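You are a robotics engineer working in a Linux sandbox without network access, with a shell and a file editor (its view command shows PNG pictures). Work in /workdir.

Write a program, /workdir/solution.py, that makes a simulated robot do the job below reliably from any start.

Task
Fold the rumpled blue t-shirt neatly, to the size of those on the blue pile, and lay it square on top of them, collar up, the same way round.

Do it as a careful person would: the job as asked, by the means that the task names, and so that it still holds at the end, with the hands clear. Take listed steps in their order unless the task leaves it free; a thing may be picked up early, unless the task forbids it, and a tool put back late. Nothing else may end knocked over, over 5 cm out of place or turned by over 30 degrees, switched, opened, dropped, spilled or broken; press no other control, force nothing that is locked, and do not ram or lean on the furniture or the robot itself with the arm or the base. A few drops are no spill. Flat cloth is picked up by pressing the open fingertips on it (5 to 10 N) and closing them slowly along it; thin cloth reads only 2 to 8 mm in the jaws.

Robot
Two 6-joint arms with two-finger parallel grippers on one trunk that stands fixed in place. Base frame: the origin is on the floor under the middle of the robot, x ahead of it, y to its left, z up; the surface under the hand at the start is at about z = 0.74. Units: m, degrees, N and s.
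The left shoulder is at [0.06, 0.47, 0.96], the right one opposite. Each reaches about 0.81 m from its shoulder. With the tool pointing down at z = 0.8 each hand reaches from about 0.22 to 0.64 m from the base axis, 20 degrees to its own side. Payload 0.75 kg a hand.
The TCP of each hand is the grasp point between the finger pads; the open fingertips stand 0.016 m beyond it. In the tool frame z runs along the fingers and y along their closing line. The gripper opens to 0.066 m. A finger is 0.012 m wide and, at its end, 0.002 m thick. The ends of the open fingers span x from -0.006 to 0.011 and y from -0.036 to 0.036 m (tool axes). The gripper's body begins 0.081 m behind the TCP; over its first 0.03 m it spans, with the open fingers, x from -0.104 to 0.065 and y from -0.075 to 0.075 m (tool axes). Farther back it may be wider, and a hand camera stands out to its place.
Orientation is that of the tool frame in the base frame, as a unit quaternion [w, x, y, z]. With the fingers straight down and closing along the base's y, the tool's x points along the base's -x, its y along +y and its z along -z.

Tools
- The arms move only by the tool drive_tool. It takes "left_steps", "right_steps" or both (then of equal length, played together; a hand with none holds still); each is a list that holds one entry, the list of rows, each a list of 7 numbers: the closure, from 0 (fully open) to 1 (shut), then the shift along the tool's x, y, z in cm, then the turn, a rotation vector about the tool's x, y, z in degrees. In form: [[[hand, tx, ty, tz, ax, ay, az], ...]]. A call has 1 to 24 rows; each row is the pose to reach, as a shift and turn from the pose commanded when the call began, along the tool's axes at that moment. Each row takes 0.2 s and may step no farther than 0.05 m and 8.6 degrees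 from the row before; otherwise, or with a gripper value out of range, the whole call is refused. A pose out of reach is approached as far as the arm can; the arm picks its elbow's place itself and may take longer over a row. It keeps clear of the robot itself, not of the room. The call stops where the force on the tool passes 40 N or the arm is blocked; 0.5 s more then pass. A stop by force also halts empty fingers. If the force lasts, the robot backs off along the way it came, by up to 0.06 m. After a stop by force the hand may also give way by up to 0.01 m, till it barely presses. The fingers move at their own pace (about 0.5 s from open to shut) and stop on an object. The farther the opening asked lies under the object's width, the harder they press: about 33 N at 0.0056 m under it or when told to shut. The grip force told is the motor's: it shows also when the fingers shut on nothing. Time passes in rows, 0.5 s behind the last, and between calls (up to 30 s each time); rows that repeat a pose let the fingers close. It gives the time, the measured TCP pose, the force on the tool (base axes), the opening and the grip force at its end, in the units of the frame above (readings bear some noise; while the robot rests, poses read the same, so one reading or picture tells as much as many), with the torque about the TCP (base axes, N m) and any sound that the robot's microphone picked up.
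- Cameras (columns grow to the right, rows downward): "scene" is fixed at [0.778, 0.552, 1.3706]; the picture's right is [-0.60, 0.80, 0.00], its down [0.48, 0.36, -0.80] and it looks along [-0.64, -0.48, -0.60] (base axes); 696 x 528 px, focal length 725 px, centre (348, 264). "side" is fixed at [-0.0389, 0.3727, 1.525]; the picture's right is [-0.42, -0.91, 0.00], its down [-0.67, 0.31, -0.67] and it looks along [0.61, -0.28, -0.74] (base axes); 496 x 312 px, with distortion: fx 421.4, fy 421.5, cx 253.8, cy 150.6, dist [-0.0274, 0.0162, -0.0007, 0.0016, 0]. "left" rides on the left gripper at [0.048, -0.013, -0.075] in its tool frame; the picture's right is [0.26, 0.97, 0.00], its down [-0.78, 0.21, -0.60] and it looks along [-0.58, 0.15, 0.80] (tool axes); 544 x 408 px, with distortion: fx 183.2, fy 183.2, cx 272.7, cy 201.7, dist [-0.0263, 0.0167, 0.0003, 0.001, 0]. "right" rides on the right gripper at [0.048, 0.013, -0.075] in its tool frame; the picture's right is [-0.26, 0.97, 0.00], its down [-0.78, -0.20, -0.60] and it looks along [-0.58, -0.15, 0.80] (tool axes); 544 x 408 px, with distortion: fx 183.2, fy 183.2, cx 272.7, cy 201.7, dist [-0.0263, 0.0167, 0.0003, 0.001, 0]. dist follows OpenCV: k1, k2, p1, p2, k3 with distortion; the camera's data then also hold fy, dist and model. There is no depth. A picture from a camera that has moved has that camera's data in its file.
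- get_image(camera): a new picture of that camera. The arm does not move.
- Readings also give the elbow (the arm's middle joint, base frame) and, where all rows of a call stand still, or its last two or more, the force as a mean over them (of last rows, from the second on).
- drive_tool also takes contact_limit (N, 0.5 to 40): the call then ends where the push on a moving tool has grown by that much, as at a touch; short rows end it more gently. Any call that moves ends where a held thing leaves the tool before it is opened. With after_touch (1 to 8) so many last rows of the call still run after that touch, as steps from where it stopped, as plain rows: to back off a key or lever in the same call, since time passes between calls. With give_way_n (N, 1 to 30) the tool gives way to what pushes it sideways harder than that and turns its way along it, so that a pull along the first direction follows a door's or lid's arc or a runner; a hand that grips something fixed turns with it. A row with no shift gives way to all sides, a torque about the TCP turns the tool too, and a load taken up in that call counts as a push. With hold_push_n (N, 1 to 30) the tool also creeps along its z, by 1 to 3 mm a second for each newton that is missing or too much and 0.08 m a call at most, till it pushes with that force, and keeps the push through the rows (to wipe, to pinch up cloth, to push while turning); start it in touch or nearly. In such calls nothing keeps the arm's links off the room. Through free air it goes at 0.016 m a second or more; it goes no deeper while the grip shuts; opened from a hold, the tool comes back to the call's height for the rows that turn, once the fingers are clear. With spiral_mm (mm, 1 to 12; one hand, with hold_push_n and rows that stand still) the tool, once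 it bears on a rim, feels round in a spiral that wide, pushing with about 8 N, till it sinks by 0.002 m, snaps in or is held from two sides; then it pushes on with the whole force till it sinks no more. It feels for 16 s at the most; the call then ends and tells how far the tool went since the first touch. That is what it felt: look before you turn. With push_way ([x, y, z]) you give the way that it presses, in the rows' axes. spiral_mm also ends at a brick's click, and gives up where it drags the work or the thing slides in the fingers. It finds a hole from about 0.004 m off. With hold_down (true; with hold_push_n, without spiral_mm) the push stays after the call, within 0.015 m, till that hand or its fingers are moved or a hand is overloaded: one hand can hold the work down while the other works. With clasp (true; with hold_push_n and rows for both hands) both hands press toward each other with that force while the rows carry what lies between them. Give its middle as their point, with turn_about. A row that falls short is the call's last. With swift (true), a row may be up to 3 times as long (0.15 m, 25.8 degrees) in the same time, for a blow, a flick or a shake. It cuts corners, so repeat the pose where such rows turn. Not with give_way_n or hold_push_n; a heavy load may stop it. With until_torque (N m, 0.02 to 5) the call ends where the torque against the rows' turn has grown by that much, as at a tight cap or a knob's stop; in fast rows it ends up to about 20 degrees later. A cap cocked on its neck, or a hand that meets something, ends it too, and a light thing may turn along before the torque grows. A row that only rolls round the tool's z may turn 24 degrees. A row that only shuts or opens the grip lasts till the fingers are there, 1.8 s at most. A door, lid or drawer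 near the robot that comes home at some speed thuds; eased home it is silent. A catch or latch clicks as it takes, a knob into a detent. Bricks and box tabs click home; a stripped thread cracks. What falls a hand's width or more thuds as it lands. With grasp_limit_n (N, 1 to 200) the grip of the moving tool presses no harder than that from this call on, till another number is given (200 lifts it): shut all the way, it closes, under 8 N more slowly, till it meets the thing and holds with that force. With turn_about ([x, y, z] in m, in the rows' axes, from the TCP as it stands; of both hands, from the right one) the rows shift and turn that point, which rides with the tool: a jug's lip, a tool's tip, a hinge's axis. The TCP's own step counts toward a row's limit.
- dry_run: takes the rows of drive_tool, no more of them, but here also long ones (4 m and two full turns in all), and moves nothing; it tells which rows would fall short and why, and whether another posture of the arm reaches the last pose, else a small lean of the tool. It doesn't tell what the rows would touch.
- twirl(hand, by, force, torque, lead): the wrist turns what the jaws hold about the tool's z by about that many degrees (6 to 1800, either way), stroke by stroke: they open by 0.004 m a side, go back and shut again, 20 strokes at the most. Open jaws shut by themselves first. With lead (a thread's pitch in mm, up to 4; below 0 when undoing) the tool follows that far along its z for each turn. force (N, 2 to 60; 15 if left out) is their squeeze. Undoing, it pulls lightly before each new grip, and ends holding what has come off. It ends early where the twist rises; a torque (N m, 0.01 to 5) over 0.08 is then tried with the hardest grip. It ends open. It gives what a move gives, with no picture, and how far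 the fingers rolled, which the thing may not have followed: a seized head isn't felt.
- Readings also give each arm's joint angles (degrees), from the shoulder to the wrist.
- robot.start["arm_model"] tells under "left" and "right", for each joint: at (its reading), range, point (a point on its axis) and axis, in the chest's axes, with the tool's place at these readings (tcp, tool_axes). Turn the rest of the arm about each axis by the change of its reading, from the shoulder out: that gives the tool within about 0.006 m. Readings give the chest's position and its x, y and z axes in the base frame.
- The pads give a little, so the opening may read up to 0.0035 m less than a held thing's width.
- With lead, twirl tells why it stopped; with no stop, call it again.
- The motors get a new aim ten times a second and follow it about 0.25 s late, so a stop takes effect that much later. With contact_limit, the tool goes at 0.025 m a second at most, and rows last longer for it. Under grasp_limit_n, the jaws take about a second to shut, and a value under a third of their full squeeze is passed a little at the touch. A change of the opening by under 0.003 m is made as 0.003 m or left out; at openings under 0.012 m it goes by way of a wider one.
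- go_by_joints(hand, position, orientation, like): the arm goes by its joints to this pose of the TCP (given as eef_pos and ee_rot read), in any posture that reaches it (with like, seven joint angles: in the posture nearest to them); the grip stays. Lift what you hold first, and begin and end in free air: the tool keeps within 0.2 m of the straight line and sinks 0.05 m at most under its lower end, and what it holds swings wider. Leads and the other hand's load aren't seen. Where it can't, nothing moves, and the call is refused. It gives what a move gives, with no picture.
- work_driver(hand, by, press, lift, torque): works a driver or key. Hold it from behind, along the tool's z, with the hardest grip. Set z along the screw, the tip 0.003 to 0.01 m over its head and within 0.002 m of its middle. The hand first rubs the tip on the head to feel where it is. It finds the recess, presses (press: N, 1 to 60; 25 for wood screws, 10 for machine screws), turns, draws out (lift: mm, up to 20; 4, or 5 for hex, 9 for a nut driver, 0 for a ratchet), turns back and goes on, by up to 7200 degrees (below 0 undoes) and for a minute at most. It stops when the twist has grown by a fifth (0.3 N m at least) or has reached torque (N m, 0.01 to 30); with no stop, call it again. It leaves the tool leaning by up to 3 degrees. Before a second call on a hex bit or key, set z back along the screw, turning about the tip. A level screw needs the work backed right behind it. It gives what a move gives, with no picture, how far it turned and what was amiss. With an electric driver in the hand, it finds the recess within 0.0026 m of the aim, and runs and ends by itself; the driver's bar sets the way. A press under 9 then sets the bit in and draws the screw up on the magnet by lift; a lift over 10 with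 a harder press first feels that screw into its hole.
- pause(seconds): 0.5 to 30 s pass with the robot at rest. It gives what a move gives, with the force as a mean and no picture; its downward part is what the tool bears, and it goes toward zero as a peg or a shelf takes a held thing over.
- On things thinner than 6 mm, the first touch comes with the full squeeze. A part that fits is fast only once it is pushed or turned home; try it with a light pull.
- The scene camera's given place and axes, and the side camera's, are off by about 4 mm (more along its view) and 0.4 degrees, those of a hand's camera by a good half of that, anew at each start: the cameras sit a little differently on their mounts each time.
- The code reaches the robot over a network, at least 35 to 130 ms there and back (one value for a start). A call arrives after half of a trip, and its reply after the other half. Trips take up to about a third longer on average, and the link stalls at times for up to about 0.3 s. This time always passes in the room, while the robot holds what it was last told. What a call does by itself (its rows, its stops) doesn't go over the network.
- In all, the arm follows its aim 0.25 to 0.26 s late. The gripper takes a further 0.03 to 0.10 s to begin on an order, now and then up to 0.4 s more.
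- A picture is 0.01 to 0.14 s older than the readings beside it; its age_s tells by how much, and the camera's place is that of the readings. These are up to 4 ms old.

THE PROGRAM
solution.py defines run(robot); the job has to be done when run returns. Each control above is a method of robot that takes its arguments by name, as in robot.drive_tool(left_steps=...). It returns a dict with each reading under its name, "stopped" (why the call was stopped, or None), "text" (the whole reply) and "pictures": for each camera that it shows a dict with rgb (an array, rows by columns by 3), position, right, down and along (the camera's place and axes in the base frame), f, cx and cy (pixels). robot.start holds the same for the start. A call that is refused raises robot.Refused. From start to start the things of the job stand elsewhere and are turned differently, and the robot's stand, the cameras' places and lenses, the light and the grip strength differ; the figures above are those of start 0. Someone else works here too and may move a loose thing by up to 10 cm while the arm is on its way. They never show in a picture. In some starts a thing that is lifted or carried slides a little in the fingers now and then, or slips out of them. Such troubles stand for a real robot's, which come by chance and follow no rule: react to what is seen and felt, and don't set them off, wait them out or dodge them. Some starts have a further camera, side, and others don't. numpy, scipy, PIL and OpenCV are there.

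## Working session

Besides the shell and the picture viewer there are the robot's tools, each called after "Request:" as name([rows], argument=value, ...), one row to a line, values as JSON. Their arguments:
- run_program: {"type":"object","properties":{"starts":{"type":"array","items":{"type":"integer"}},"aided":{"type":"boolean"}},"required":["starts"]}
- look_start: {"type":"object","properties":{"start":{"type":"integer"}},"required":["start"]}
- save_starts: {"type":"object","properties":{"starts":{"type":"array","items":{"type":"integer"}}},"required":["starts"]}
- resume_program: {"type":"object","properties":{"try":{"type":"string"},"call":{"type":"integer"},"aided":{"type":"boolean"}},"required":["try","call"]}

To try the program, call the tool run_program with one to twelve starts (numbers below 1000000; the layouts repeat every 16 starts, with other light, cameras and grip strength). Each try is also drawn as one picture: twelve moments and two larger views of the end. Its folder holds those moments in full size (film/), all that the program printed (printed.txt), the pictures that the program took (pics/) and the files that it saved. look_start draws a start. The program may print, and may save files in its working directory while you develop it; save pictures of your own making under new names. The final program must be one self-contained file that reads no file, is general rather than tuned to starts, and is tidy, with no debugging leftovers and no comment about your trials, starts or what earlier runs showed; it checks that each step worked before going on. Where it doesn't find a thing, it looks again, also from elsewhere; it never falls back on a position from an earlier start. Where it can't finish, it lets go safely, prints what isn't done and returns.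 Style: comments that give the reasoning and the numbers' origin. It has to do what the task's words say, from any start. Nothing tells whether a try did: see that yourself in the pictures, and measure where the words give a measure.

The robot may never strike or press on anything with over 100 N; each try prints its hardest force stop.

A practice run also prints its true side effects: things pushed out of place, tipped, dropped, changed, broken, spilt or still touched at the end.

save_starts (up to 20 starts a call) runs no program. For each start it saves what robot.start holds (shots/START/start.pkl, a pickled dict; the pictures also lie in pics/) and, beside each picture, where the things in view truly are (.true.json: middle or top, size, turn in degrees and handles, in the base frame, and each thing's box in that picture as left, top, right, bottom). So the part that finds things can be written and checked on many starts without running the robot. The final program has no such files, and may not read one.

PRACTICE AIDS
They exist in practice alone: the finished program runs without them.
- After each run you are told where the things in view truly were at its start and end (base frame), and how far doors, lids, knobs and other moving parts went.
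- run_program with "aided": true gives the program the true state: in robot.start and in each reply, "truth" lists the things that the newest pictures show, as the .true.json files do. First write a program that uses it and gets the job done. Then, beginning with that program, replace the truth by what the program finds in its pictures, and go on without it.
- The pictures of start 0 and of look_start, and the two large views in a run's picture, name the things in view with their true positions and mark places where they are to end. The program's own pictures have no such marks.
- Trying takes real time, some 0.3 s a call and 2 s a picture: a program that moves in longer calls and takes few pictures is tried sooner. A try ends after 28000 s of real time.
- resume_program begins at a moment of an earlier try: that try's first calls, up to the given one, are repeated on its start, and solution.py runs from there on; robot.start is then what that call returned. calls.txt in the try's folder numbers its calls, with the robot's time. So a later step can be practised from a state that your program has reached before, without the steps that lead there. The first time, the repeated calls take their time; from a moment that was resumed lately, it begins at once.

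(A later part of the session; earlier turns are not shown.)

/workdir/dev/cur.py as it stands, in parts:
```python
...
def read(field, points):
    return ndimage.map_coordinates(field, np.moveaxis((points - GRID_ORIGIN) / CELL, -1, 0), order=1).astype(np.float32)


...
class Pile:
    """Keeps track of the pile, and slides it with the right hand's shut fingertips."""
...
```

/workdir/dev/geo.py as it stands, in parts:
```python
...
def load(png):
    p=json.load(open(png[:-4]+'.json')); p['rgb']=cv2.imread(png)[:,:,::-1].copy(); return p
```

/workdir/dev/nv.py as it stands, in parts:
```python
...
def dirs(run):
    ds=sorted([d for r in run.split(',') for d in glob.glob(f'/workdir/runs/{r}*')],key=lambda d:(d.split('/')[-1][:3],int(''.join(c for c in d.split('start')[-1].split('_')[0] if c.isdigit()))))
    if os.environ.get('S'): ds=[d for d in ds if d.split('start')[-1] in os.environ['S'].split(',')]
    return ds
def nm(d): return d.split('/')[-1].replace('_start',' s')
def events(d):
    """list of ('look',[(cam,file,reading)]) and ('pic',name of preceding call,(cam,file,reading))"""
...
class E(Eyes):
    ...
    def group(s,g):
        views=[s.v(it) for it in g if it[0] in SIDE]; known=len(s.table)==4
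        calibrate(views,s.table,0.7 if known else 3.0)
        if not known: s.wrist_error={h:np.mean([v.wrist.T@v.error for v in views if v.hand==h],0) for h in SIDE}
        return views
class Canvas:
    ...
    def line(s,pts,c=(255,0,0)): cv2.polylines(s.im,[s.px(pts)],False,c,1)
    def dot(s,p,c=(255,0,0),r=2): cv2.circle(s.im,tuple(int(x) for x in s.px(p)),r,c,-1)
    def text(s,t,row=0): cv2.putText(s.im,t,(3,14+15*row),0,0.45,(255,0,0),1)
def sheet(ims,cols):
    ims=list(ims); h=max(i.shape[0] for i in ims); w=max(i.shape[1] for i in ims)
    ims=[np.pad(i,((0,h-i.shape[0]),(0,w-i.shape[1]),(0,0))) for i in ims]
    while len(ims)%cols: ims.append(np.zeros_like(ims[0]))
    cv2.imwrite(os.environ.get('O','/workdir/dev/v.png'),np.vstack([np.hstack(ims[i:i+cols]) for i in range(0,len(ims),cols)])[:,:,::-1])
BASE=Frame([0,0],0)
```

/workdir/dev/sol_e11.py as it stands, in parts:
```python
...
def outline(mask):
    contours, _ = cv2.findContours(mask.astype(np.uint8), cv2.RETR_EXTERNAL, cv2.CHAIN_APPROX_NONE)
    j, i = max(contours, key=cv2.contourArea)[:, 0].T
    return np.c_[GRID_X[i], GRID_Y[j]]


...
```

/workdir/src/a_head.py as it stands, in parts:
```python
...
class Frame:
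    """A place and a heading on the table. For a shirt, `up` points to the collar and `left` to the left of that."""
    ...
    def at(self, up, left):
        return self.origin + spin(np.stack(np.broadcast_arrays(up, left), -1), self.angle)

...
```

```bash
cd /workdir; python - <<'EOF'
import pickle,numpy as np,glob
for s in (213,211):
    lg=pickle.load(open(f'runs/016_start{s}/log.pkl','rb'))
    for e in [e for e in lg if e[1]=='shut'][:2]:
        print(s,e[0],[l[:260] for l in e[2]['text'].split('\n') if not l.startswith(('left_','right_','chest','left j','right j','truth'))])
EOF
for s in 209 212 215 221; do echo == $s; grep -v -E "^(\[|    )" runs/016_start$s/dbg.txt | cut -c1-190; done
```

```text
213 15 ['t: 14.6']
213 33 ['t: 43.2']
211 15 ['t: 12.5', 'stops so far: 1, the hardest at 40 N', 'stopped in row 6 (right hand): the force on the tool passed its limit at 40 N (the readings are from after the stop); the commanded pose is now the measured one']
== 209
variant 6
pile [ 0.512 -0.352] 1.5 score 0.87965286
pack foot [0.394 0.173] -4.0 0.40036008 front [0.656 0.072] -18.0 0.07756102 False [0.361, 0.308, 0.235, 0.361, 0.355] print 0
marks -7.276 [0.625 0.41 ] [ 0.426 -0.089] 0.536
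pinch left [0.622 0.404] shift [0.004 0.006] agree 0.9886968
pinch right [ 0.426 -0.089] shift [-0.004 -0.   ] agree 0.98039037
neckline [ 0.619 -0.082] -79.5 0.89921063
   !! slack pinch left [ 0.374 -0.048  0.83 ] -4.3
   !! slack pinch left [ 0.374 -0.048  0.812] -3.2
pinch left [ 0.374 -0.048] shift [ 0.002 -0.004] agree 0.9943954
   !! slack pinch left [ 0.377 -0.056  0.765] -7.2
   !! slack pinch left [ 0.377 -0.056  0.765] -7.2
   !! slack pinch left [ 0.376 -0.052  0.745] -9.1
   !! slack pinch left [ 0.376 -0.052  0.745] -9.1
   !! slack shut left [ 0.372 -0.045  0.756] -1.1
   !! slack shut left [ 0.372 -0.045  0.738] -1.3
half: fold 0.328 hem 0.618 upper 0.275 y {'right': -0.06757011992820067, 'left': 0.4574298800717993} out 0.235
pile [ 0.514 -0.352] 1.5 score 0.8803228
pack foot [0.342 0.223] 0.0 0.9290302 front [0.696 0.217] -2.5 0.51169705 False [0.35, 0.354, 0.358, 0.354, 0.348] print [-0.214  0.005]
push (array([0.1  , 0.143]), array([ 0., -1.]), 0.049999999999999996) goal [ 0.481 -0.31 ] -68.0 limit -0.13
pile [ 0.5  -0.41] -18.567 score 0.79312754
push (array([-0.13 , -0.143]), array([0., 1.]), 0.049999999999999996) goal [ 0.481 -0.31 ] -68.0 limit -0.13
pile [ 0.525 -0.372] -38.004 score 0.8762447
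push (array([ 0.183, -0.09 ]), array([-1.,  0.]), 0.07999999999999999) goal [ 0.481 -0.31 ] -68.0 limit -0.13
pile [ 0.498 -0.321] -56.18 score 0.8372127
push (array([ 0.183, -0.09 ]), array([-1.,  0.]), 0.02) goal [ 0.481 -0.31 ] -68.0 limit -0.13
pile [ 0.496 -0.315] -57.724 score 0.83071303
push (array([0.1  , 0.143]), array([ 0., -1.]), 0.02) goal [ 0.481 -0.31 ] -68.0 limit -0.13
pile [ 0.465 -0.326] -66.051 score 0.8494148
push (array([-0.015, -0.143]), array([0., 1.]), 0.02) goal [ 0.481 -0.31 ] -68.0 limit -0.13
pile [ 0.471 -0.324] -65.725 score 0.8546322
push None goal [ 0.481 -0.31 ] -68.0 limit -0.13
pile [ 0.471 -0.324] -65.725 score 0.8508614
pack foot [0.342 0.223] 0.0 0.93458796 front [0.696 0.217] -2.5 0.52469784 False [0.352, 0.354, 0.356, 0.354, 0.348] print [-0.214  0.005]
foot {'left': 0.008, 'right': 0.008} {'left': array([0.352, 0.433]), 'right': array([0.356, 0.013])}
pinch left [0.352 0.433] shift [-0.004 -0.002] agree 0.9843569
pinch right [0.356 0.013] shift [ 0.004 -0.   ] agree 0.9919198
pile [ 0.471 -0.324] -65.725 score 0.8248704
pack foot [0.316 0.125] -1.5 0.9644762 front [0.677 0.113] -3.0 0.6912584 True [0.367, 0.365, 0.364, 0.357, 0.355] print [-0.2   -0.001]
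pinch right [ 0.576 -0.019] shift [ 0.008 -0.004] agree 0.9938191
pinch left [ 0.322 -0.005] shift [-0. -0.] agree 0.9844882
span 0.258 length 0.357
laid on [ 0.471 -0.324] -65.725
stack [-0.013  0.006] 6.5 0.6707349
push (array([ 0.071, -0.143]), array([0., 1.]), 0.09999999999999999) goal [ 0.514 -0.352] 1.5 limit inf
pile [ 0.529 -0.273] -37.342 score 0.70637786
push (array([-0.13 ,  0.143]), array([ 0., -1.]), 0.07999999999999999) goal [ 0.514 -0.352] 1.5 limit inf
pile [ 0.507 -0.344] 0.0 score 0.5757688
SETBACK the pile is not to be seen
push None goal [ 0.514 -0.352] 1.5 limit inf
stack [-0.009  0.003] 8.5 0.6601428
== 212
variant 2
pile [ 0.461 -0.344] 1.5 score 0.8919386
pack foot [0.357 0.12 ] 18.0 0.38778552 front [0.638 0.125] 4.0 0.07756102 False [0.371, 0.308, 0.242, 0.36, 0.352] print 0
marks 15.645 [0.477 0.436] [ 0.489 -0.105] 0.541
pinch left [0.477 0.43 ] shift [ 0.002 -0.   ] agree 0.9965294
pinch right [ 0.489 -0.105] shift [-0.004 -0.004] agree 0.9899304
neckline [ 0.564 -0.093] -85.5 0.8541602
pinch left [ 0.324 -0.034] shift [-0. -0.] agree 0.9979736
half: fold 0.29 hem 0.58 upper 0.275 y {'right': -0.02022227711901947, 'left': 0.5047777228809804} out 0.235
pile [ 0.461 -0.344] 1.0 score 0.8794149
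pack foot [0.284 0.268] 0.5 0.91642535 front [0.66  0.275] -0.5 0.46975216 False [0.348, 0.355, 0.354, 0.353, 0.352] print [-0.194  0.013]
push (array([0.071, 0.143]), array([ 0., -1.]), 0.07999999999999999) goal [ 0.461 -0.31 ] -68.0 limit -0.08
pile [ 0.446 -0.418] -19.306 score 0.75292546
push (array([-0.101, -0.143]), array([0., 1.]), 0.07999999999999999) goal [ 0.461 -0.31 ] -68.0 limit -0.08
pile [ 0.487 -0.355] -48.005 score 0.87486243
push (array([ 0.183, -0.09 ]), array([-1.,  0.]), 0.049999999999999996) goal [ 0.461 -0.31 ] -68.0 limit -0.08
pile [ 0.477 -0.317] -57.615 score 0.8875748
push (array([ 0.183, -0.09 ]), array([-1.,  0.]), 0.02) goal [ 0.461 -0.31 ] -68.0 limit -0.08
pile [ 0.471 -0.306] -61.159 score 0.8824739
push None goal [ 0.461 -0.31 ] -68.0 limit -0.08
pile [ 0.471 -0.306] -61.159 score 0.86531097
pack foot [0.282 0.269] 0.5 0.9155612 front [0.66  0.277] 0.0 0.47566265 False [0.346, 0.353, 0.352, 0.353, 0.35] print [-0.193  0.012]
foot {'left': 0.008, 'right': 0.008} {'left': array([0.296, 0.479]), 'right': array([0.296, 0.059])}
pinch left [0.296 0.479] shift [-0.002 -0.008] agree 0.987712
pinch right [0.296 0.059] shift [ 0.004 -0.006] agree 0.99934125
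pile [ 0.471 -0.306] -61.159 score 0.8059678
pack foot [0.278 0.157] -1.0 0.87504536 front [0.67  0.162] 0.0 0.7002706 True [0.38, 0.388, 0.392, 0.392, 0.384] print [-0.203  0.   ]
foot {'left': 0.02911482056567815, 'right': 0.03311482056567815} {'left': array([0.319, 0.372]), 'right': array([ 0.319, -0.048])}
pinch left [0.319 0.372] shift [-0.004 -0.002] agree 0.9924943
pinch right [ 0.319 -0.048] shift [-0.    -0.006] agree 0.9943556
pile [ 0.472 -0.308] -61.159 score 0.8020773
pack foot [0.31  0.156] -0.5 0.8978105 front [0.673 0.138] -5.0 0.7461756 True [0.375, 0.373, 0.367, 0.355, 0.343] print [-0.202  0.001]
pinch right [0.571 0.009] shift [ 0.008 -0.006] agree 0.9878899
pinch left [0.315 0.032] shift [-0.002 -0.002] agree 0.9979257
span 0.261 length 0.355
laid on [ 0.472 -0.308] -61.159
stack [-0.016 -0.002] 9.5 0.538983
push (array([ 0.014, -0.143]), array([0., 1.]), 0.049999999999999996) goal [ 0.461 -0.344] 1.0 limit inf
pile [ 0.502 -0.284] -56.968 score 0.69733477
push (array([-0.13 ,  0.143]), array([ 0., -1.]), 0.09999999999999999) goal [ 0.461 -0.344] 1.0 limit inf
pile [ 0.455 -0.366] -7.095 score 0.46631777
SETBACK the pile is not to be seen
push (array([ 0.1  , -0.143]), array([0., 1.]), 0.02) goal [ 0.461 -0.344] 1.0 limit inf
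pile [ 0.456 -0.351] 1.232 score 0.49778962
SETBACK the pile is not to be seen
stack [-0.012 -0.013] 10.5 0.58095294
== 215
variant 6
pile [ 0.459 -0.286] 1.5 score 0.89172447
pack foot [0.378 0.176] 9.5 0.4098366 front [0.657 0.14 ] -4.5 0.07756102 False [0.359, 0.302, 0.234, 0.358, 0.354] print 0
marks 4.812 [0.556 0.46 ] [ 0.472 -0.067] 0.533
pinch left [0.554 0.454] shift [-0.    -0.002] agree 0.9903686
pinch right [ 0.472 -0.067] shift [-0.004 -0.   ] agree 0.97999465
neckline [ 0.551 -0.088] -86.0 0.86361814
pinch left [ 0.311 -0.027] shift [-0.    -0.002] agree 0.99813485
half: fold 0.29 hem 0.58 upper 0.275 y {'right': -0.02022227711901947, 'left': 0.5047777228809804} out 0.235
pile [ 0.459 -0.286] 1.5 score 0.89157337
pack foot [0.298 0.268] 2.5 0.9130668 front [0.655 0.26 ] -3.0 0.5041313 False [0.351, 0.353, 0.35, 0.354, 0.353] print [-0.206  0.001]
push (array([0.071, 0.143]), array([ 0., -1.]), 0.07999999999999999) goal [ 0.461 -0.31 ] -68.0 limit -0.082
pile [ 0.449 -0.363] -20.306 score 0.8905737
push (array([-0.101, -0.143]), array([0., 1.]), 0.06999999999999999) goal [ 0.461 -0.31 ] -68.0 limit -0.082
pile [ 0.486 -0.307] -45.042 score 0.89009184
push (array([-0.183,  0.06 ]), array([1., 0.]), 0.02) goal [ 0.461 -0.31 ] -68.0 limit -0.082
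pile [ 0.497 -0.319] -48.238 score 0.8878562
push (array([0.071, 0.143]), array([ 0., -1.]), 0.03) goal [ 0.461 -0.31 ] -68.0 limit -0.082
pile [ 0.466 -0.337] -57.103 score 0.8644987
push (array([ 0.183, -0.09 ]), array([-1.,  0.]), 0.03) goal [ 0.461 -0.31 ] -68.0 limit -0.082
pile [ 0.453 -0.301] -67.169 score 0.87304115
push None goal [ 0.461 -0.31 ] -68.0 limit -0.082
pile [ 0.453 -0.301] -67.169 score 0.87365425
pack foot [0.298 0.269] 2.5 0.91329324 front [0.655 0.266] -1.5 0.49582943 False [0.351, 0.354, 0.35, 0.355, 0.353] print [-0.205  0.001]
foot {'left': 0.008, 'right': 0.008} {'left': array([0.3  , 0.479]), 'right': array([0.316, 0.059])}
pinch left [0.3   0.479] shift [-0.002 -0.004] agree 0.99906963
pinch right [0.316 0.059] shift [-0.004  0.004] agree 0.99322903
pile [ 0.453 -0.301] -66.669 score 0.8150418
pack foot [0.294 0.159] 0.0 0.91487783 front [0.663 0.145] -3.0 0.64239347 True [0.381, 0.374, 0.368, 0.363, 0.357] print [-0.202  0.   ]
foot {'left': 0.03135032921663027, 'right': 0.008} {'left': array([0.326, 0.373]), 'right': array([ 0.304, -0.047])}
pinch left [0.326 0.373] shift [-0.004 -0.004] agree 0.9944939
pinch right [ 0.304 -0.047] shift [-0.006  0.004] agree 0.9937626
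pile [ 0.453 -0.301] -66.669 score 0.8038279
pack foot [0.306 0.157] 0.0 0.94193506 front [0.662 0.163] 1.5 0.6417947 True [0.348, 0.352, 0.356, 0.36, 0.36] print [-0.201  0.   ]
pinch right [0.566 0.023] shift [ 0.014 -0.002] agree 0.99250853
pinch left [0.314 0.017] shift [0.006 0.004] agree 0.99055374
span 0.251 length 0.36
laid on [ 0.453 -0.301] -66.669
stack [-0.049  0.014] 12.5 0.59652215
push (array([ 0.1  , -0.143]), array([0., 1.]), 0.049999999999999996) goal [ 0.459 -0.286] 1.5 limit inf
pile [ 0.492 -0.266] -48.102 score 0.5919249
SETBACK the pile is not to be seen
push (array([-0.101,  0.143]), array([ 0., -1.]), 0.07999999999999999) goal [ 0.459 -0.286] 1.5 limit inf
pile [ 0.448 -0.338] -14.404 score 0.6470204
push (array([ 0.071, -0.143]), array([0., 1.]), 0.049999999999999996) goal [ 0.459 -0.286] 1.5 limit inf
pile [ 0.451 -0.289] 1.537 score 0.67235357
push None goal [ 0.459 -0.286] 1.5 limit inf
stack [-0.036  0.   ] 13.0 0.6954752
== 221
variant 6
pile [ 0.511 -0.346] 1.5 score 0.8524579
pack foot [0.38  0.134] 14.0 0.3866436 front [0.661 0.12 ] 0.0 0.07756102 False [0.356, 0.3, 0.228, 0.36, 0.354] print 0
marks 9.13 [0.54  0.431] [ 0.494 -0.106] 0.539
pinch left [0.539 0.425] shift [0.002 0.002] agree 0.9984639
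pinch right [ 0.494 -0.106] shift [-0.006 -0.   ] agree 0.97272104
neckline [ 0.606 -0.082] -81.5 0.8812434
pinch left [ 0.362 -0.039] shift [0.002 0.006] agree 0.99541265
half: fold 0.325 hem 0.615 upper 0.275 y {'right': -0.06271951705807327, 'left': 0.4622804829419267} out 0.235
pile [ 0.511 -0.346] 1.5 score 0.85146296
pack foot [0.338 0.235] -1.5 0.8710039 front [0.696 0.217] -3.0 0.4927534 False [0.342, 0.354, 0.359, 0.353, 0.347] print [-0.206  0.006]
push (array([0.1  , 0.143]), array([ 0., -1.]), 0.06) goal [ 0.48 -0.31] -68.0 limit -0.124
pile [ 0.495 -0.409] -22.48 score 0.8099196
push (array([-0.101, -0.143]), array([0., 1.]), 0.049999999999999996) goal [ 0.48 -0.31] -68.0 limit -0.124
pile [ 0.518 -0.374] -38.292 score 0.876937
push (array([ 0.183, -0.09 ]), array([-1.,  0.]), 0.07999999999999999) goal [ 0.48 -0.31] -68.0 limit -0.124
pile [ 0.482 -0.313] -58.968 score 0.83918786
push (array([-0.101, -0.143]), array([0., 1.]), 0.02) goal [ 0.48 -0.31] -68.0 limit -0.124
pile [ 0.494 -0.309] -64.393 score 0.8509597
push None goal [ 0.48 -0.31] -68.0 limit -0.124
pile [ 0.494 -0.309] -64.393 score 0.8513514
pack foot [0.338 0.234] -1.5 0.87249804 front [0.696 0.216] -3.0 0.50490963 False [0.342, 0.352, 0.358, 0.353, 0.345] print [-0.205  0.007]
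foot {'left': 0.008, 'right': 0.008} {'left': array([0.364, 0.443]), 'right': array([0.35 , 0.023])}
pinch left [0.364 0.443] shift [-0.002 -0.002] agree 0.994304
pinch right [0.35  0.023] shift [ 0.002 -0.   ] agree 0.9945172
pile [ 0.494 -0.309] -64.393 score 0.80541724
pack foot [0.312 0.133] -1.0 0.9568888 front [0.664 0.135] -0.5 0.59214425 True [0.346, 0.349, 0.352, 0.353, 0.35] print [-0.194  0.   ]
pinch right [ 0.578 -0.002] shift [ 0.01  -0.002] agree 0.98474604
pinch left [0.318 0.001] shift [0.006 0.006] agree 0.9864005
span 0.255 length 0.353
laid on [ 0.494 -0.309] -64.393
stack [-0.036  0.017] 13.5 0.63372356
push (array([ 0.1  , -0.143]), array([0., 1.]), 0.06) goal [ 0.511 -0.346] 1.5 limit inf
pile [ 0.528 -0.272] -43.912 score 0.65957856
push (array([ 0.071, -0.143]), array([0., 1.]), 0.02) goal [ 0.511 -0.346] 1.5 limit inf
pile [ 0.535 -0.265] -40.336 score 0.6561335
push (array([-0.13 ,  0.143]), array([ 0., -1.]), 0.07999999999999999) goal [ 0.511 -0.346] 1.5 limit inf
pile [ 0.512 -0.341] -0.5 score 0.5225431
SETBACK the pile is not to be seen
push None goal [ 0.511 -0.346] 1.5 limit inf
stack [-0.026  0.004] 16.0 0.6539682
```

```bash
cd /workdir; cat > dev/stk.py <<'EOF'
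exec(open('/workdir/dev/nv.py').read())
import re
# the packs (last look before each pinch) and the stack
ims=[]
for d in dirs(sys.argv[1]):
    t=open(d+'/dbg.txt').read(); m=re.search(r'laid on \[ *(\S+) +(\S+) *\] (\S+)\n\[(\d+)',t)
    if not m: continue
    cx,cy,a,n=map(float,m.groups()); L=[g for k,g in events(d) if k=='look' and g]; e=E(); e.group(L[0]); row=[]
    before=[g for g in L if g[0][3]<n][-1]; after=[g for g in L if g[0][3]>n][0]
    V=e.group(before); cv=Canvas(V,0.745,BASE,(0.23,0.75),(-0.22,0.52),0.0012); cv.text(nm(d)); ims.append(cv.im)
    for p in re.findall(r'pinch \w+ \[ *(\S+) +(\S+) *\]',t)[-2:]: cv.dot(np.array(p,float))
    f=Frame([cx,cy],a); V=e.group([it for it in after if it[0]=='right'][:1]); cv=Canvas(V,float(os.environ.get('Z',0.795)),f,(-0.26,0.26),(-0.22,0.22),0.0012); cv.line(f.at(*Pile(None,None).outline.T)); ims.append(cv.im)
sheet(ims,int(sys.argv[2]))
EOF
python dev/stk.py 016 4
```

```text
(no output)
```

View /workdir/dev/v.png

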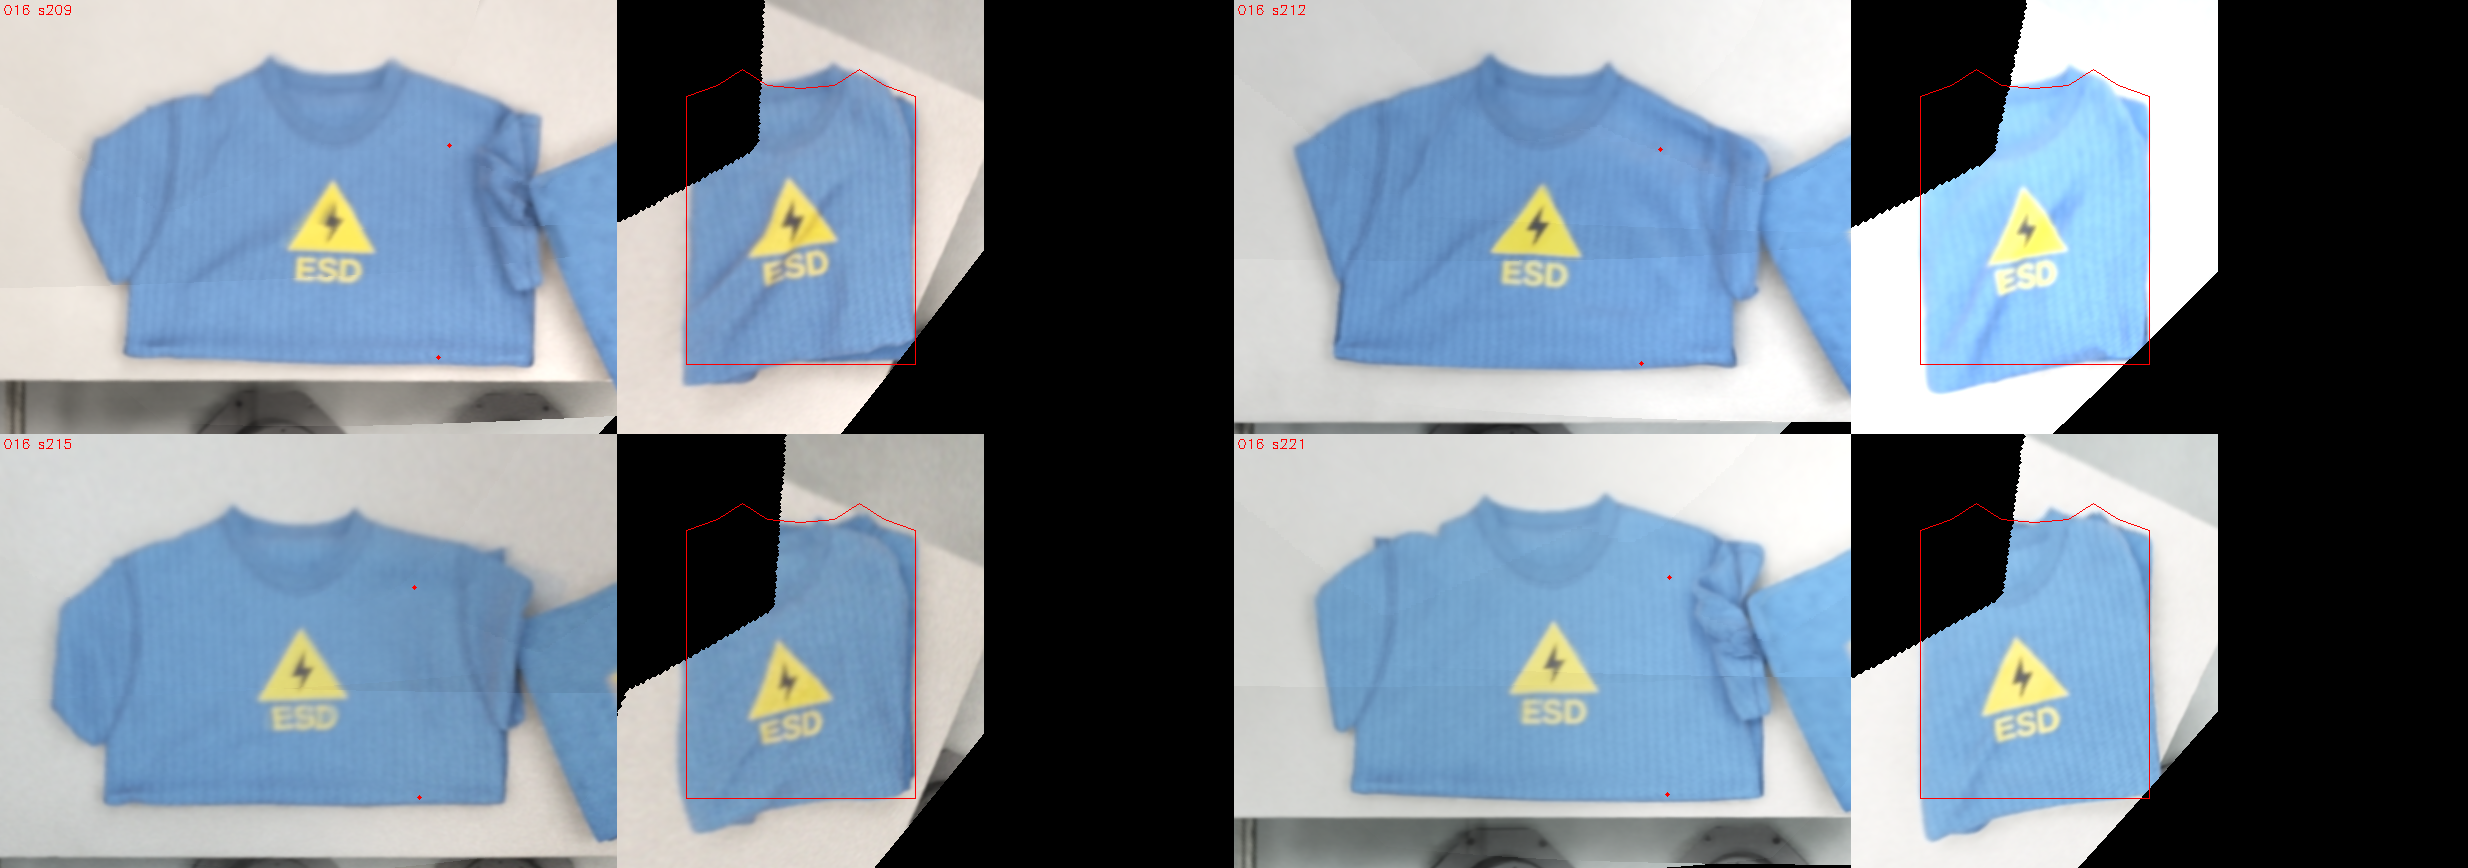

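```bash
cd /workdir; wc -l src/*; cat src/a_head.py src/b_arms.py
```

```text
   94 src/a_head.py
  168 src/b_arms.py
    3 src/build.sh
  278 src/c_see.py
  119 src/d_pile.py
  292 src/e_job.py
   59 src/z_debug.py
 1013 total
"""Folds the rumpled blue t-shirt and lays it on the blue pile.

Cloth is shaped here by hanging it from two grips and laying it down, as its own weight smooths it:

1. Lifted by a hem corner and a sleeve, the shirt is drawn out flat, which lays the other shoulder open.
2. Hung by both shoulders, it is laid down hem first and doubled back: it is folded in half, front up.
3. The pile is pushed round, since the left hand does not reach it where it stands.
4. Hung by the fold (its "foot"), the shirt drops its collar open and gets the pile's length.
5. Hung by the line of its right-hand fold, it is laid on the pile with both sides doubled under.
6. The pile is pushed back to its place.

Before each step the hand cameras look at the table, and what they show decides which step is due.
Units are metres and degrees. "Tip" is the point between the fingertips.
"""
from collections import namedtuple
from contextlib import suppress
from itertools import product

import cv2
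import numpy as np
from scipy import ndimage
from scipy.optimize import least_squares
from scipy.spatial.transform import Rotation
from scipy.stats import theilslopes

# The robot and the table, from the task's figures.
TABLE_Z = 0.74
SIDE = {'left': 1, 'right': -1}
SHOULDER = {hand: np.array([0.06, 0.47 * side, 0.96]) for hand, side in SIDE.items()}
TIP = 0.016                 # from the TCP to the fingertips
FULL_GAP = 0.066
UPPER_ARM, FOREARM, HAND = 0.306, 0.300, 0.216      # from the arm model; HAND ends at the tips
STRETCH = 0.795             # the three in line, less what keeps the elbow off its stop
NEAREST_X = 0.275           # nearer than this, a hand on the table meets the robot's platform

# The flat shirt as measured from above: (up, left) from the middle between the two tips of its collar.
SHIRT_LENGTH, SHIRT_WIDTH = 0.672, 0.494
NECKLINE = np.array([(-0.023, 0.0), (-0.019, 0.04), (0.0, 0.07), (-0.019, 0.10), (-0.054, 0.20), (-0.125, 0.38)])
PRINT = np.array([(-0.141, 0.0), (-0.23, 0.0565), (-0.23, -0.0565), (-0.141, 0.0)])    # the yellow triangle
FOOT_GRIP = 0.21            # the fold is held so far to each side, 0.04 m inside the shirt's edges
CLOTH_Z = TABLE_Z + 0.005
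PILE_HALF, PILE_TOP = np.array([0.177, 0.137]), 0.78      # half the pile's length and width

# The grid of all views from above; it covers the table with a margin.
CELL = 0.002
GRID_ORIGIN = np.array([0.10, -0.64])
GRID = GRID_ORIGIN + CELL * np.moveaxis(np.indices((450, 720)), 0, -1)


class Setback(Exception):
    """A step has not worked; a fresh look may show how to go on."""


# ---------------------------------------------------------------------------------------------- geometry

def unit(angle):
    return np.stack([np.cos(np.radians(angle)), np.sin(np.radians(angle))], -1)


def heading(vector):
    return float(np.degrees(np.arctan2(vector[1], vector[0])))


def spin(vectors, angle):
    vectors, (cos, sin) = np.asarray(vectors, float), np.moveaxis(unit(angle), -1, 0)
    return np.stack([cos * vectors[..., 0] - sin * vectors[..., 1], sin * vectors[..., 0] + cos * vectors[..., 1]], -1)


def turn(rotation_vector):
    return Rotation.from_rotvec(np.radians(rotation_vector)).as_matrix()


def rotation_vector(matrix):
    return np.degrees(Rotation.from_matrix(matrix).as_rotvec())


def raised(points, z):
    points = np.asarray(points, float)
    return np.concatenate([points, np.full(points.shape[:-1] + (1,), z)], -1)


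class Frame:
    """A place and a heading on the table. For a shirt, `up` points to the collar and `left` to the left of that."""

    def __init__(self, origin, angle):
        self.origin, self.angle = np.array(origin, float), float(angle)

    def at(self, up, left):
        return self.origin + spin(np.stack(np.broadcast_arrays(up, left), -1), self.angle)

    def own(self, points):
        return spin(points - self.origin, -self.angle)


# -------------------------------------------------------------------------------------------------- arms

# A waypoint; a part left out stays as it is. `rows` is the least number of 0.2 s rows taken to get there.
Way = namedtuple('Way', 'tip axes gap rows', defaults=(None, None, None, 1))


def tool(yaw, lean=0, toward=None):
    """Tool axes: fingers down and closing across `yaw`, then leaned to point `toward` a heading."""
    x, y = unit(yaw if toward is None else toward)
    return turn([lean * y, -lean * x, 0]) @ turn([0, 0, yaw]) @ np.diag([-1.0, 1.0, -1.0])


def bearing(hand, point):
    return heading(np.asarray(point)[:2] - SHOULDER[hand][:2])


def slack(hand, tip, pointing):
    """The room left to the arm's limits for each way of pointing: degrees of a joint, or 2 mm steps of stretch."""
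    wrist = tip - HAND * pointing - SHOULDER[hand]
    out, far = np.linalg.norm(wrist[:, :2], axis=1), np.linalg.norm(wrist, axis=1)
    bend = np.arccos(np.clip((UPPER_ARM ** 2 + far ** 2 - FOREARM ** 2) / (2 * UPPER_ARM * far), -1, 1))
    upper = np.arctan2(out, wrist[:, 2]) - bend
    elbow = UPPER_ARM * np.c_[wrist[:, :2] * (np.sin(upper) / out)[:, None], np.cos(upper)]
    pitch = np.arccos(np.clip(np.sum((wrist - elbow) * pointing, 1) / FOREARM, -1, 1))
    # The upper arm stops 81 degrees from the vertical, the wrist 126 degrees from the forearm's line.
    return np.minimum.reduce([(0.6 - far) * 500, 81.3 - np.degrees(upper), 126 - np.degrees(pitch)])


def reaching(hand, tip, axes, toward=None, room=5):
    """The axes leaned outward (or `toward` a heading) no more than the arm needs to get there."""
    x, y = unit(bearing(hand, tip) if toward is None else toward)
    leaned = turn(np.arange(110)[:, None] * [y, -x, 0]) @ axes
    return leaned[np.argmax(np.minimum(slack(hand, np.asarray(tip), leaned[:, :, 2]), room))]


def pinching(hand, spot, yaw):
    """Tool axes for a pinch: leaned only about the closing line, so that both fingertips meet the table."""
    toward = yaw if unit(bearing(hand, spot) - yaw)[0] > 0 else yaw + 180
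    return reaching(hand, raised(spot, TABLE_Z - 0.015), tool(yaw), toward, room=3)


class Arms:
    """Drives the hands by tip poses in the base frame and watches that they keep what they hold."""

    def __init__(self, robot):
        self.robot, self.reading = robot, robot.start
        self.aim = {hand: self.pose(hand) for hand in SIDE}
        self.gap = {hand: min(self.width(hand), FULL_GAP) for hand in SIDE}
        self.holding = set()
        self.adrift = set()     # hands whose commanded pose is known only roughly, after a stop or a press

    def pose(self, hand):
        axes = Rotation.from_quat(np.roll(self.reading[hand + '_ee_rot'], -1)).as_matrix()
        return np.array(self.reading[hand + '_eef_pos']) + TIP * axes[:, 2], axes

    def tip(self, hand):
        return self.pose(hand)[0]

    def width(self, hand):
        return self.reading[hand + '_gripper_width']

    def lag(self, hand):
        """How far the soft joints have left the tip from its aim."""
        return np.clip(self.tip(hand) - self.aim[hand][0], -0.04, 0.04)

    def empty(self, hand):
        return self.width(hand) < 0.001     # one layer of cloth reads 2 mm or more

    def clear(self, hand):
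        """A waypoint that takes the hand up, clear of what lies on the table."""
        return Way(np.maximum(self.aim[hand][0], [-1, -1, TABLE_Z + 0.14]))

    def drive(self, paths, **options):
        """One call with rows of (tip, axes, gap) for each hand. Tells whether all rows were run."""
        steps = {}
        for hand, path in paths.items():
            start, start_axes = self.aim[hand]
            steps[hand + '_steps'] = [[
                np.r_[np.clip(1 - gap / FULL_GAP, 0, 1),
                      100 * start_axes.T @ (tip - start - TIP * (axes - start_axes)[:, 2]),
                      rotation_vector(start_axes.T @ axes)].tolist() for tip, axes, gap in path]]
        self.reading = self.robot.drive_tool(**steps, **options)
        stopped = self.reading['stopped'] or ''
        whole = not stopped and 'out of reach' not in self.reading['text']
        for hand, path in paths.items():
            self.aim[hand] = path[-1][:2] if whole else self.pose(hand)
            self.gap[hand] = path[-1][2]
        if options or not whole:
            self.adrift |= set(paths)
        lost = {hand for hand in self.holding if self.empty(hand)}
        if lost:
            self.holding -= lost
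            raise Setback('the shirt has left the %s hand' % ' and the '.join(sorted(lost)))
        if stopped and 'left the tool' not in stopped:      # that is also told of cloth that shifts in the jaws
            raise Setback(stopped)
        return whole

    def rows(self, ways, step, offset, lean):
        """Straight rows through the waypoints, within the limits of 0.05 m and 8.6 degrees a row."""
        paths = {hand: [(*self.aim[hand], self.gap[hand])] for hand in ways}
        for stage in zip(*ways.values()):
            ends, count = {}, 1
            for hand, way in zip(ways, stage):
                tip, axes, gap = paths[hand][-1]
                goal = tip if way.tip is None else np.array(way.tip) - offset * self.lag(hand)
                arm = goal - SHOULDER[hand]
                goal = SHOULDER[hand] + arm * min(1, STRETCH / np.linalg.norm(arm))
                goal_axes = axes if way.axes is None else way.axes
                if lean and way.tip is not None:
                    goal_axes = reaching(hand, goal, goal_axes)
                swing = rotation_vector(axes.T @ goal_axes)
                ends[hand] = goal - tip, swing, 0 if way.gap is None else way.gap - gap
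                count = max(count, way.rows, np.linalg.norm(goal - tip) / step, np.linalg.norm(swing) / 8)
            for hand, (shift, swing, opening) in ends.items():
                tip, axes, gap = paths[hand][-1]
                paths[hand] += [(tip + share * shift, axes @ turn(share * swing), gap + share * opening)
                                for share in np.linspace(0, 1, int(np.ceil(count)) + 1)[1:]]
        return {hand: path[1:] for hand, path in paths.items()}

    def move(self, ways, step=0.045, offset=False, lean=True):
        """Runs the hands together through their waypoints; with `offset` they aim off by their present lag."""
        paths = self.rows(ways, step, offset, lean)
        for first in range(0, max(map(len, paths.values()), default=0), 24):
            part = {hand: path[first:first + 24] for hand, path in paths.items()}
            if self.drive(part):
                continue
            rest = self.rows({hand: [Way(*path[-1])] for hand, path in part.items()}, step, False, False)
            self.drive({hand: path[:24] for hand, path in rest.items()})
            for hand, path in part.items():
                if np.linalg.norm(self.aim[hand][0] - path[-1][0]) > 0.03:
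                    raise Setback('the %s hand does not reach its place' % hand)
                if first + 24 < len(paths[hand]):
                    self.aim[hand] = path[-1][:2]

    def follow(self, ways, step=0.025):
        """Like move, but truer: joint friction keeps its sign along a path, so each leg makes up for the last one's lag."""
        for stage in zip(*ways.values()):
            self.move({hand: [way] for hand, way in zip(ways, stage)}, step, offset=True)

    def anchor(self, hand):
        """Makes the commanded pose known again: rows are relative to it, while this call is absolute."""
        if hand in self.adrift:
            tip, axes = self.aim[hand]
            with suppress(self.robot.Refused):
                self.reading = self.robot.go_by_joints(
                    hand=hand, position=(tip - TIP * axes[:, 2]).tolist(),
                    orientation=np.roll(Rotation.from_matrix(axes).as_quat(), 1).tolist(),
                    like=list(self.reading[hand + '_joint angles']))
                self.adrift.discard(hand)

    def close_on_table(self, hands, rows):
        """Presses the open fingertips down with 6 N (the task advises 5 to 10) and shuts them over so many rows."""
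        down = np.mean([-self.aim[hand][1][2] for hand in hands], 0)
        paths = self.rows({hand: [Way(rows=5), Way(gap=0, rows=rows)] for hand in hands}, 1, False, False)
        if self.drive(paths, hold_push_n=6, push_way=(down / np.linalg.norm(down)).tolist()):
            for hand in hands:      # the press has taken the aim some 14 mm under the table
                tip, axes = self.aim[hand]
                self.aim[hand] = np.r_[tip[:2], self.tip(hand)[2] - 0.014], axes
        else:
            self.move({hand: [Way(self.aim[hand][0] - [0, 0, 0.006], gap=0)] for hand in hands}, lean=False)

    def release(self, away):
        """Opens the hands just enough to free the cloth, then takes each up and by its (x, y) away."""
        self.holding -= set(away)
        self.move({hand: [Way(gap=0.03), Way(self.aim[hand][0] + [*shift, 0.025], rows=2),
                          Way(self.aim[hand][0] + [*shift, 0.115])] for hand, shift in away.items()})
```

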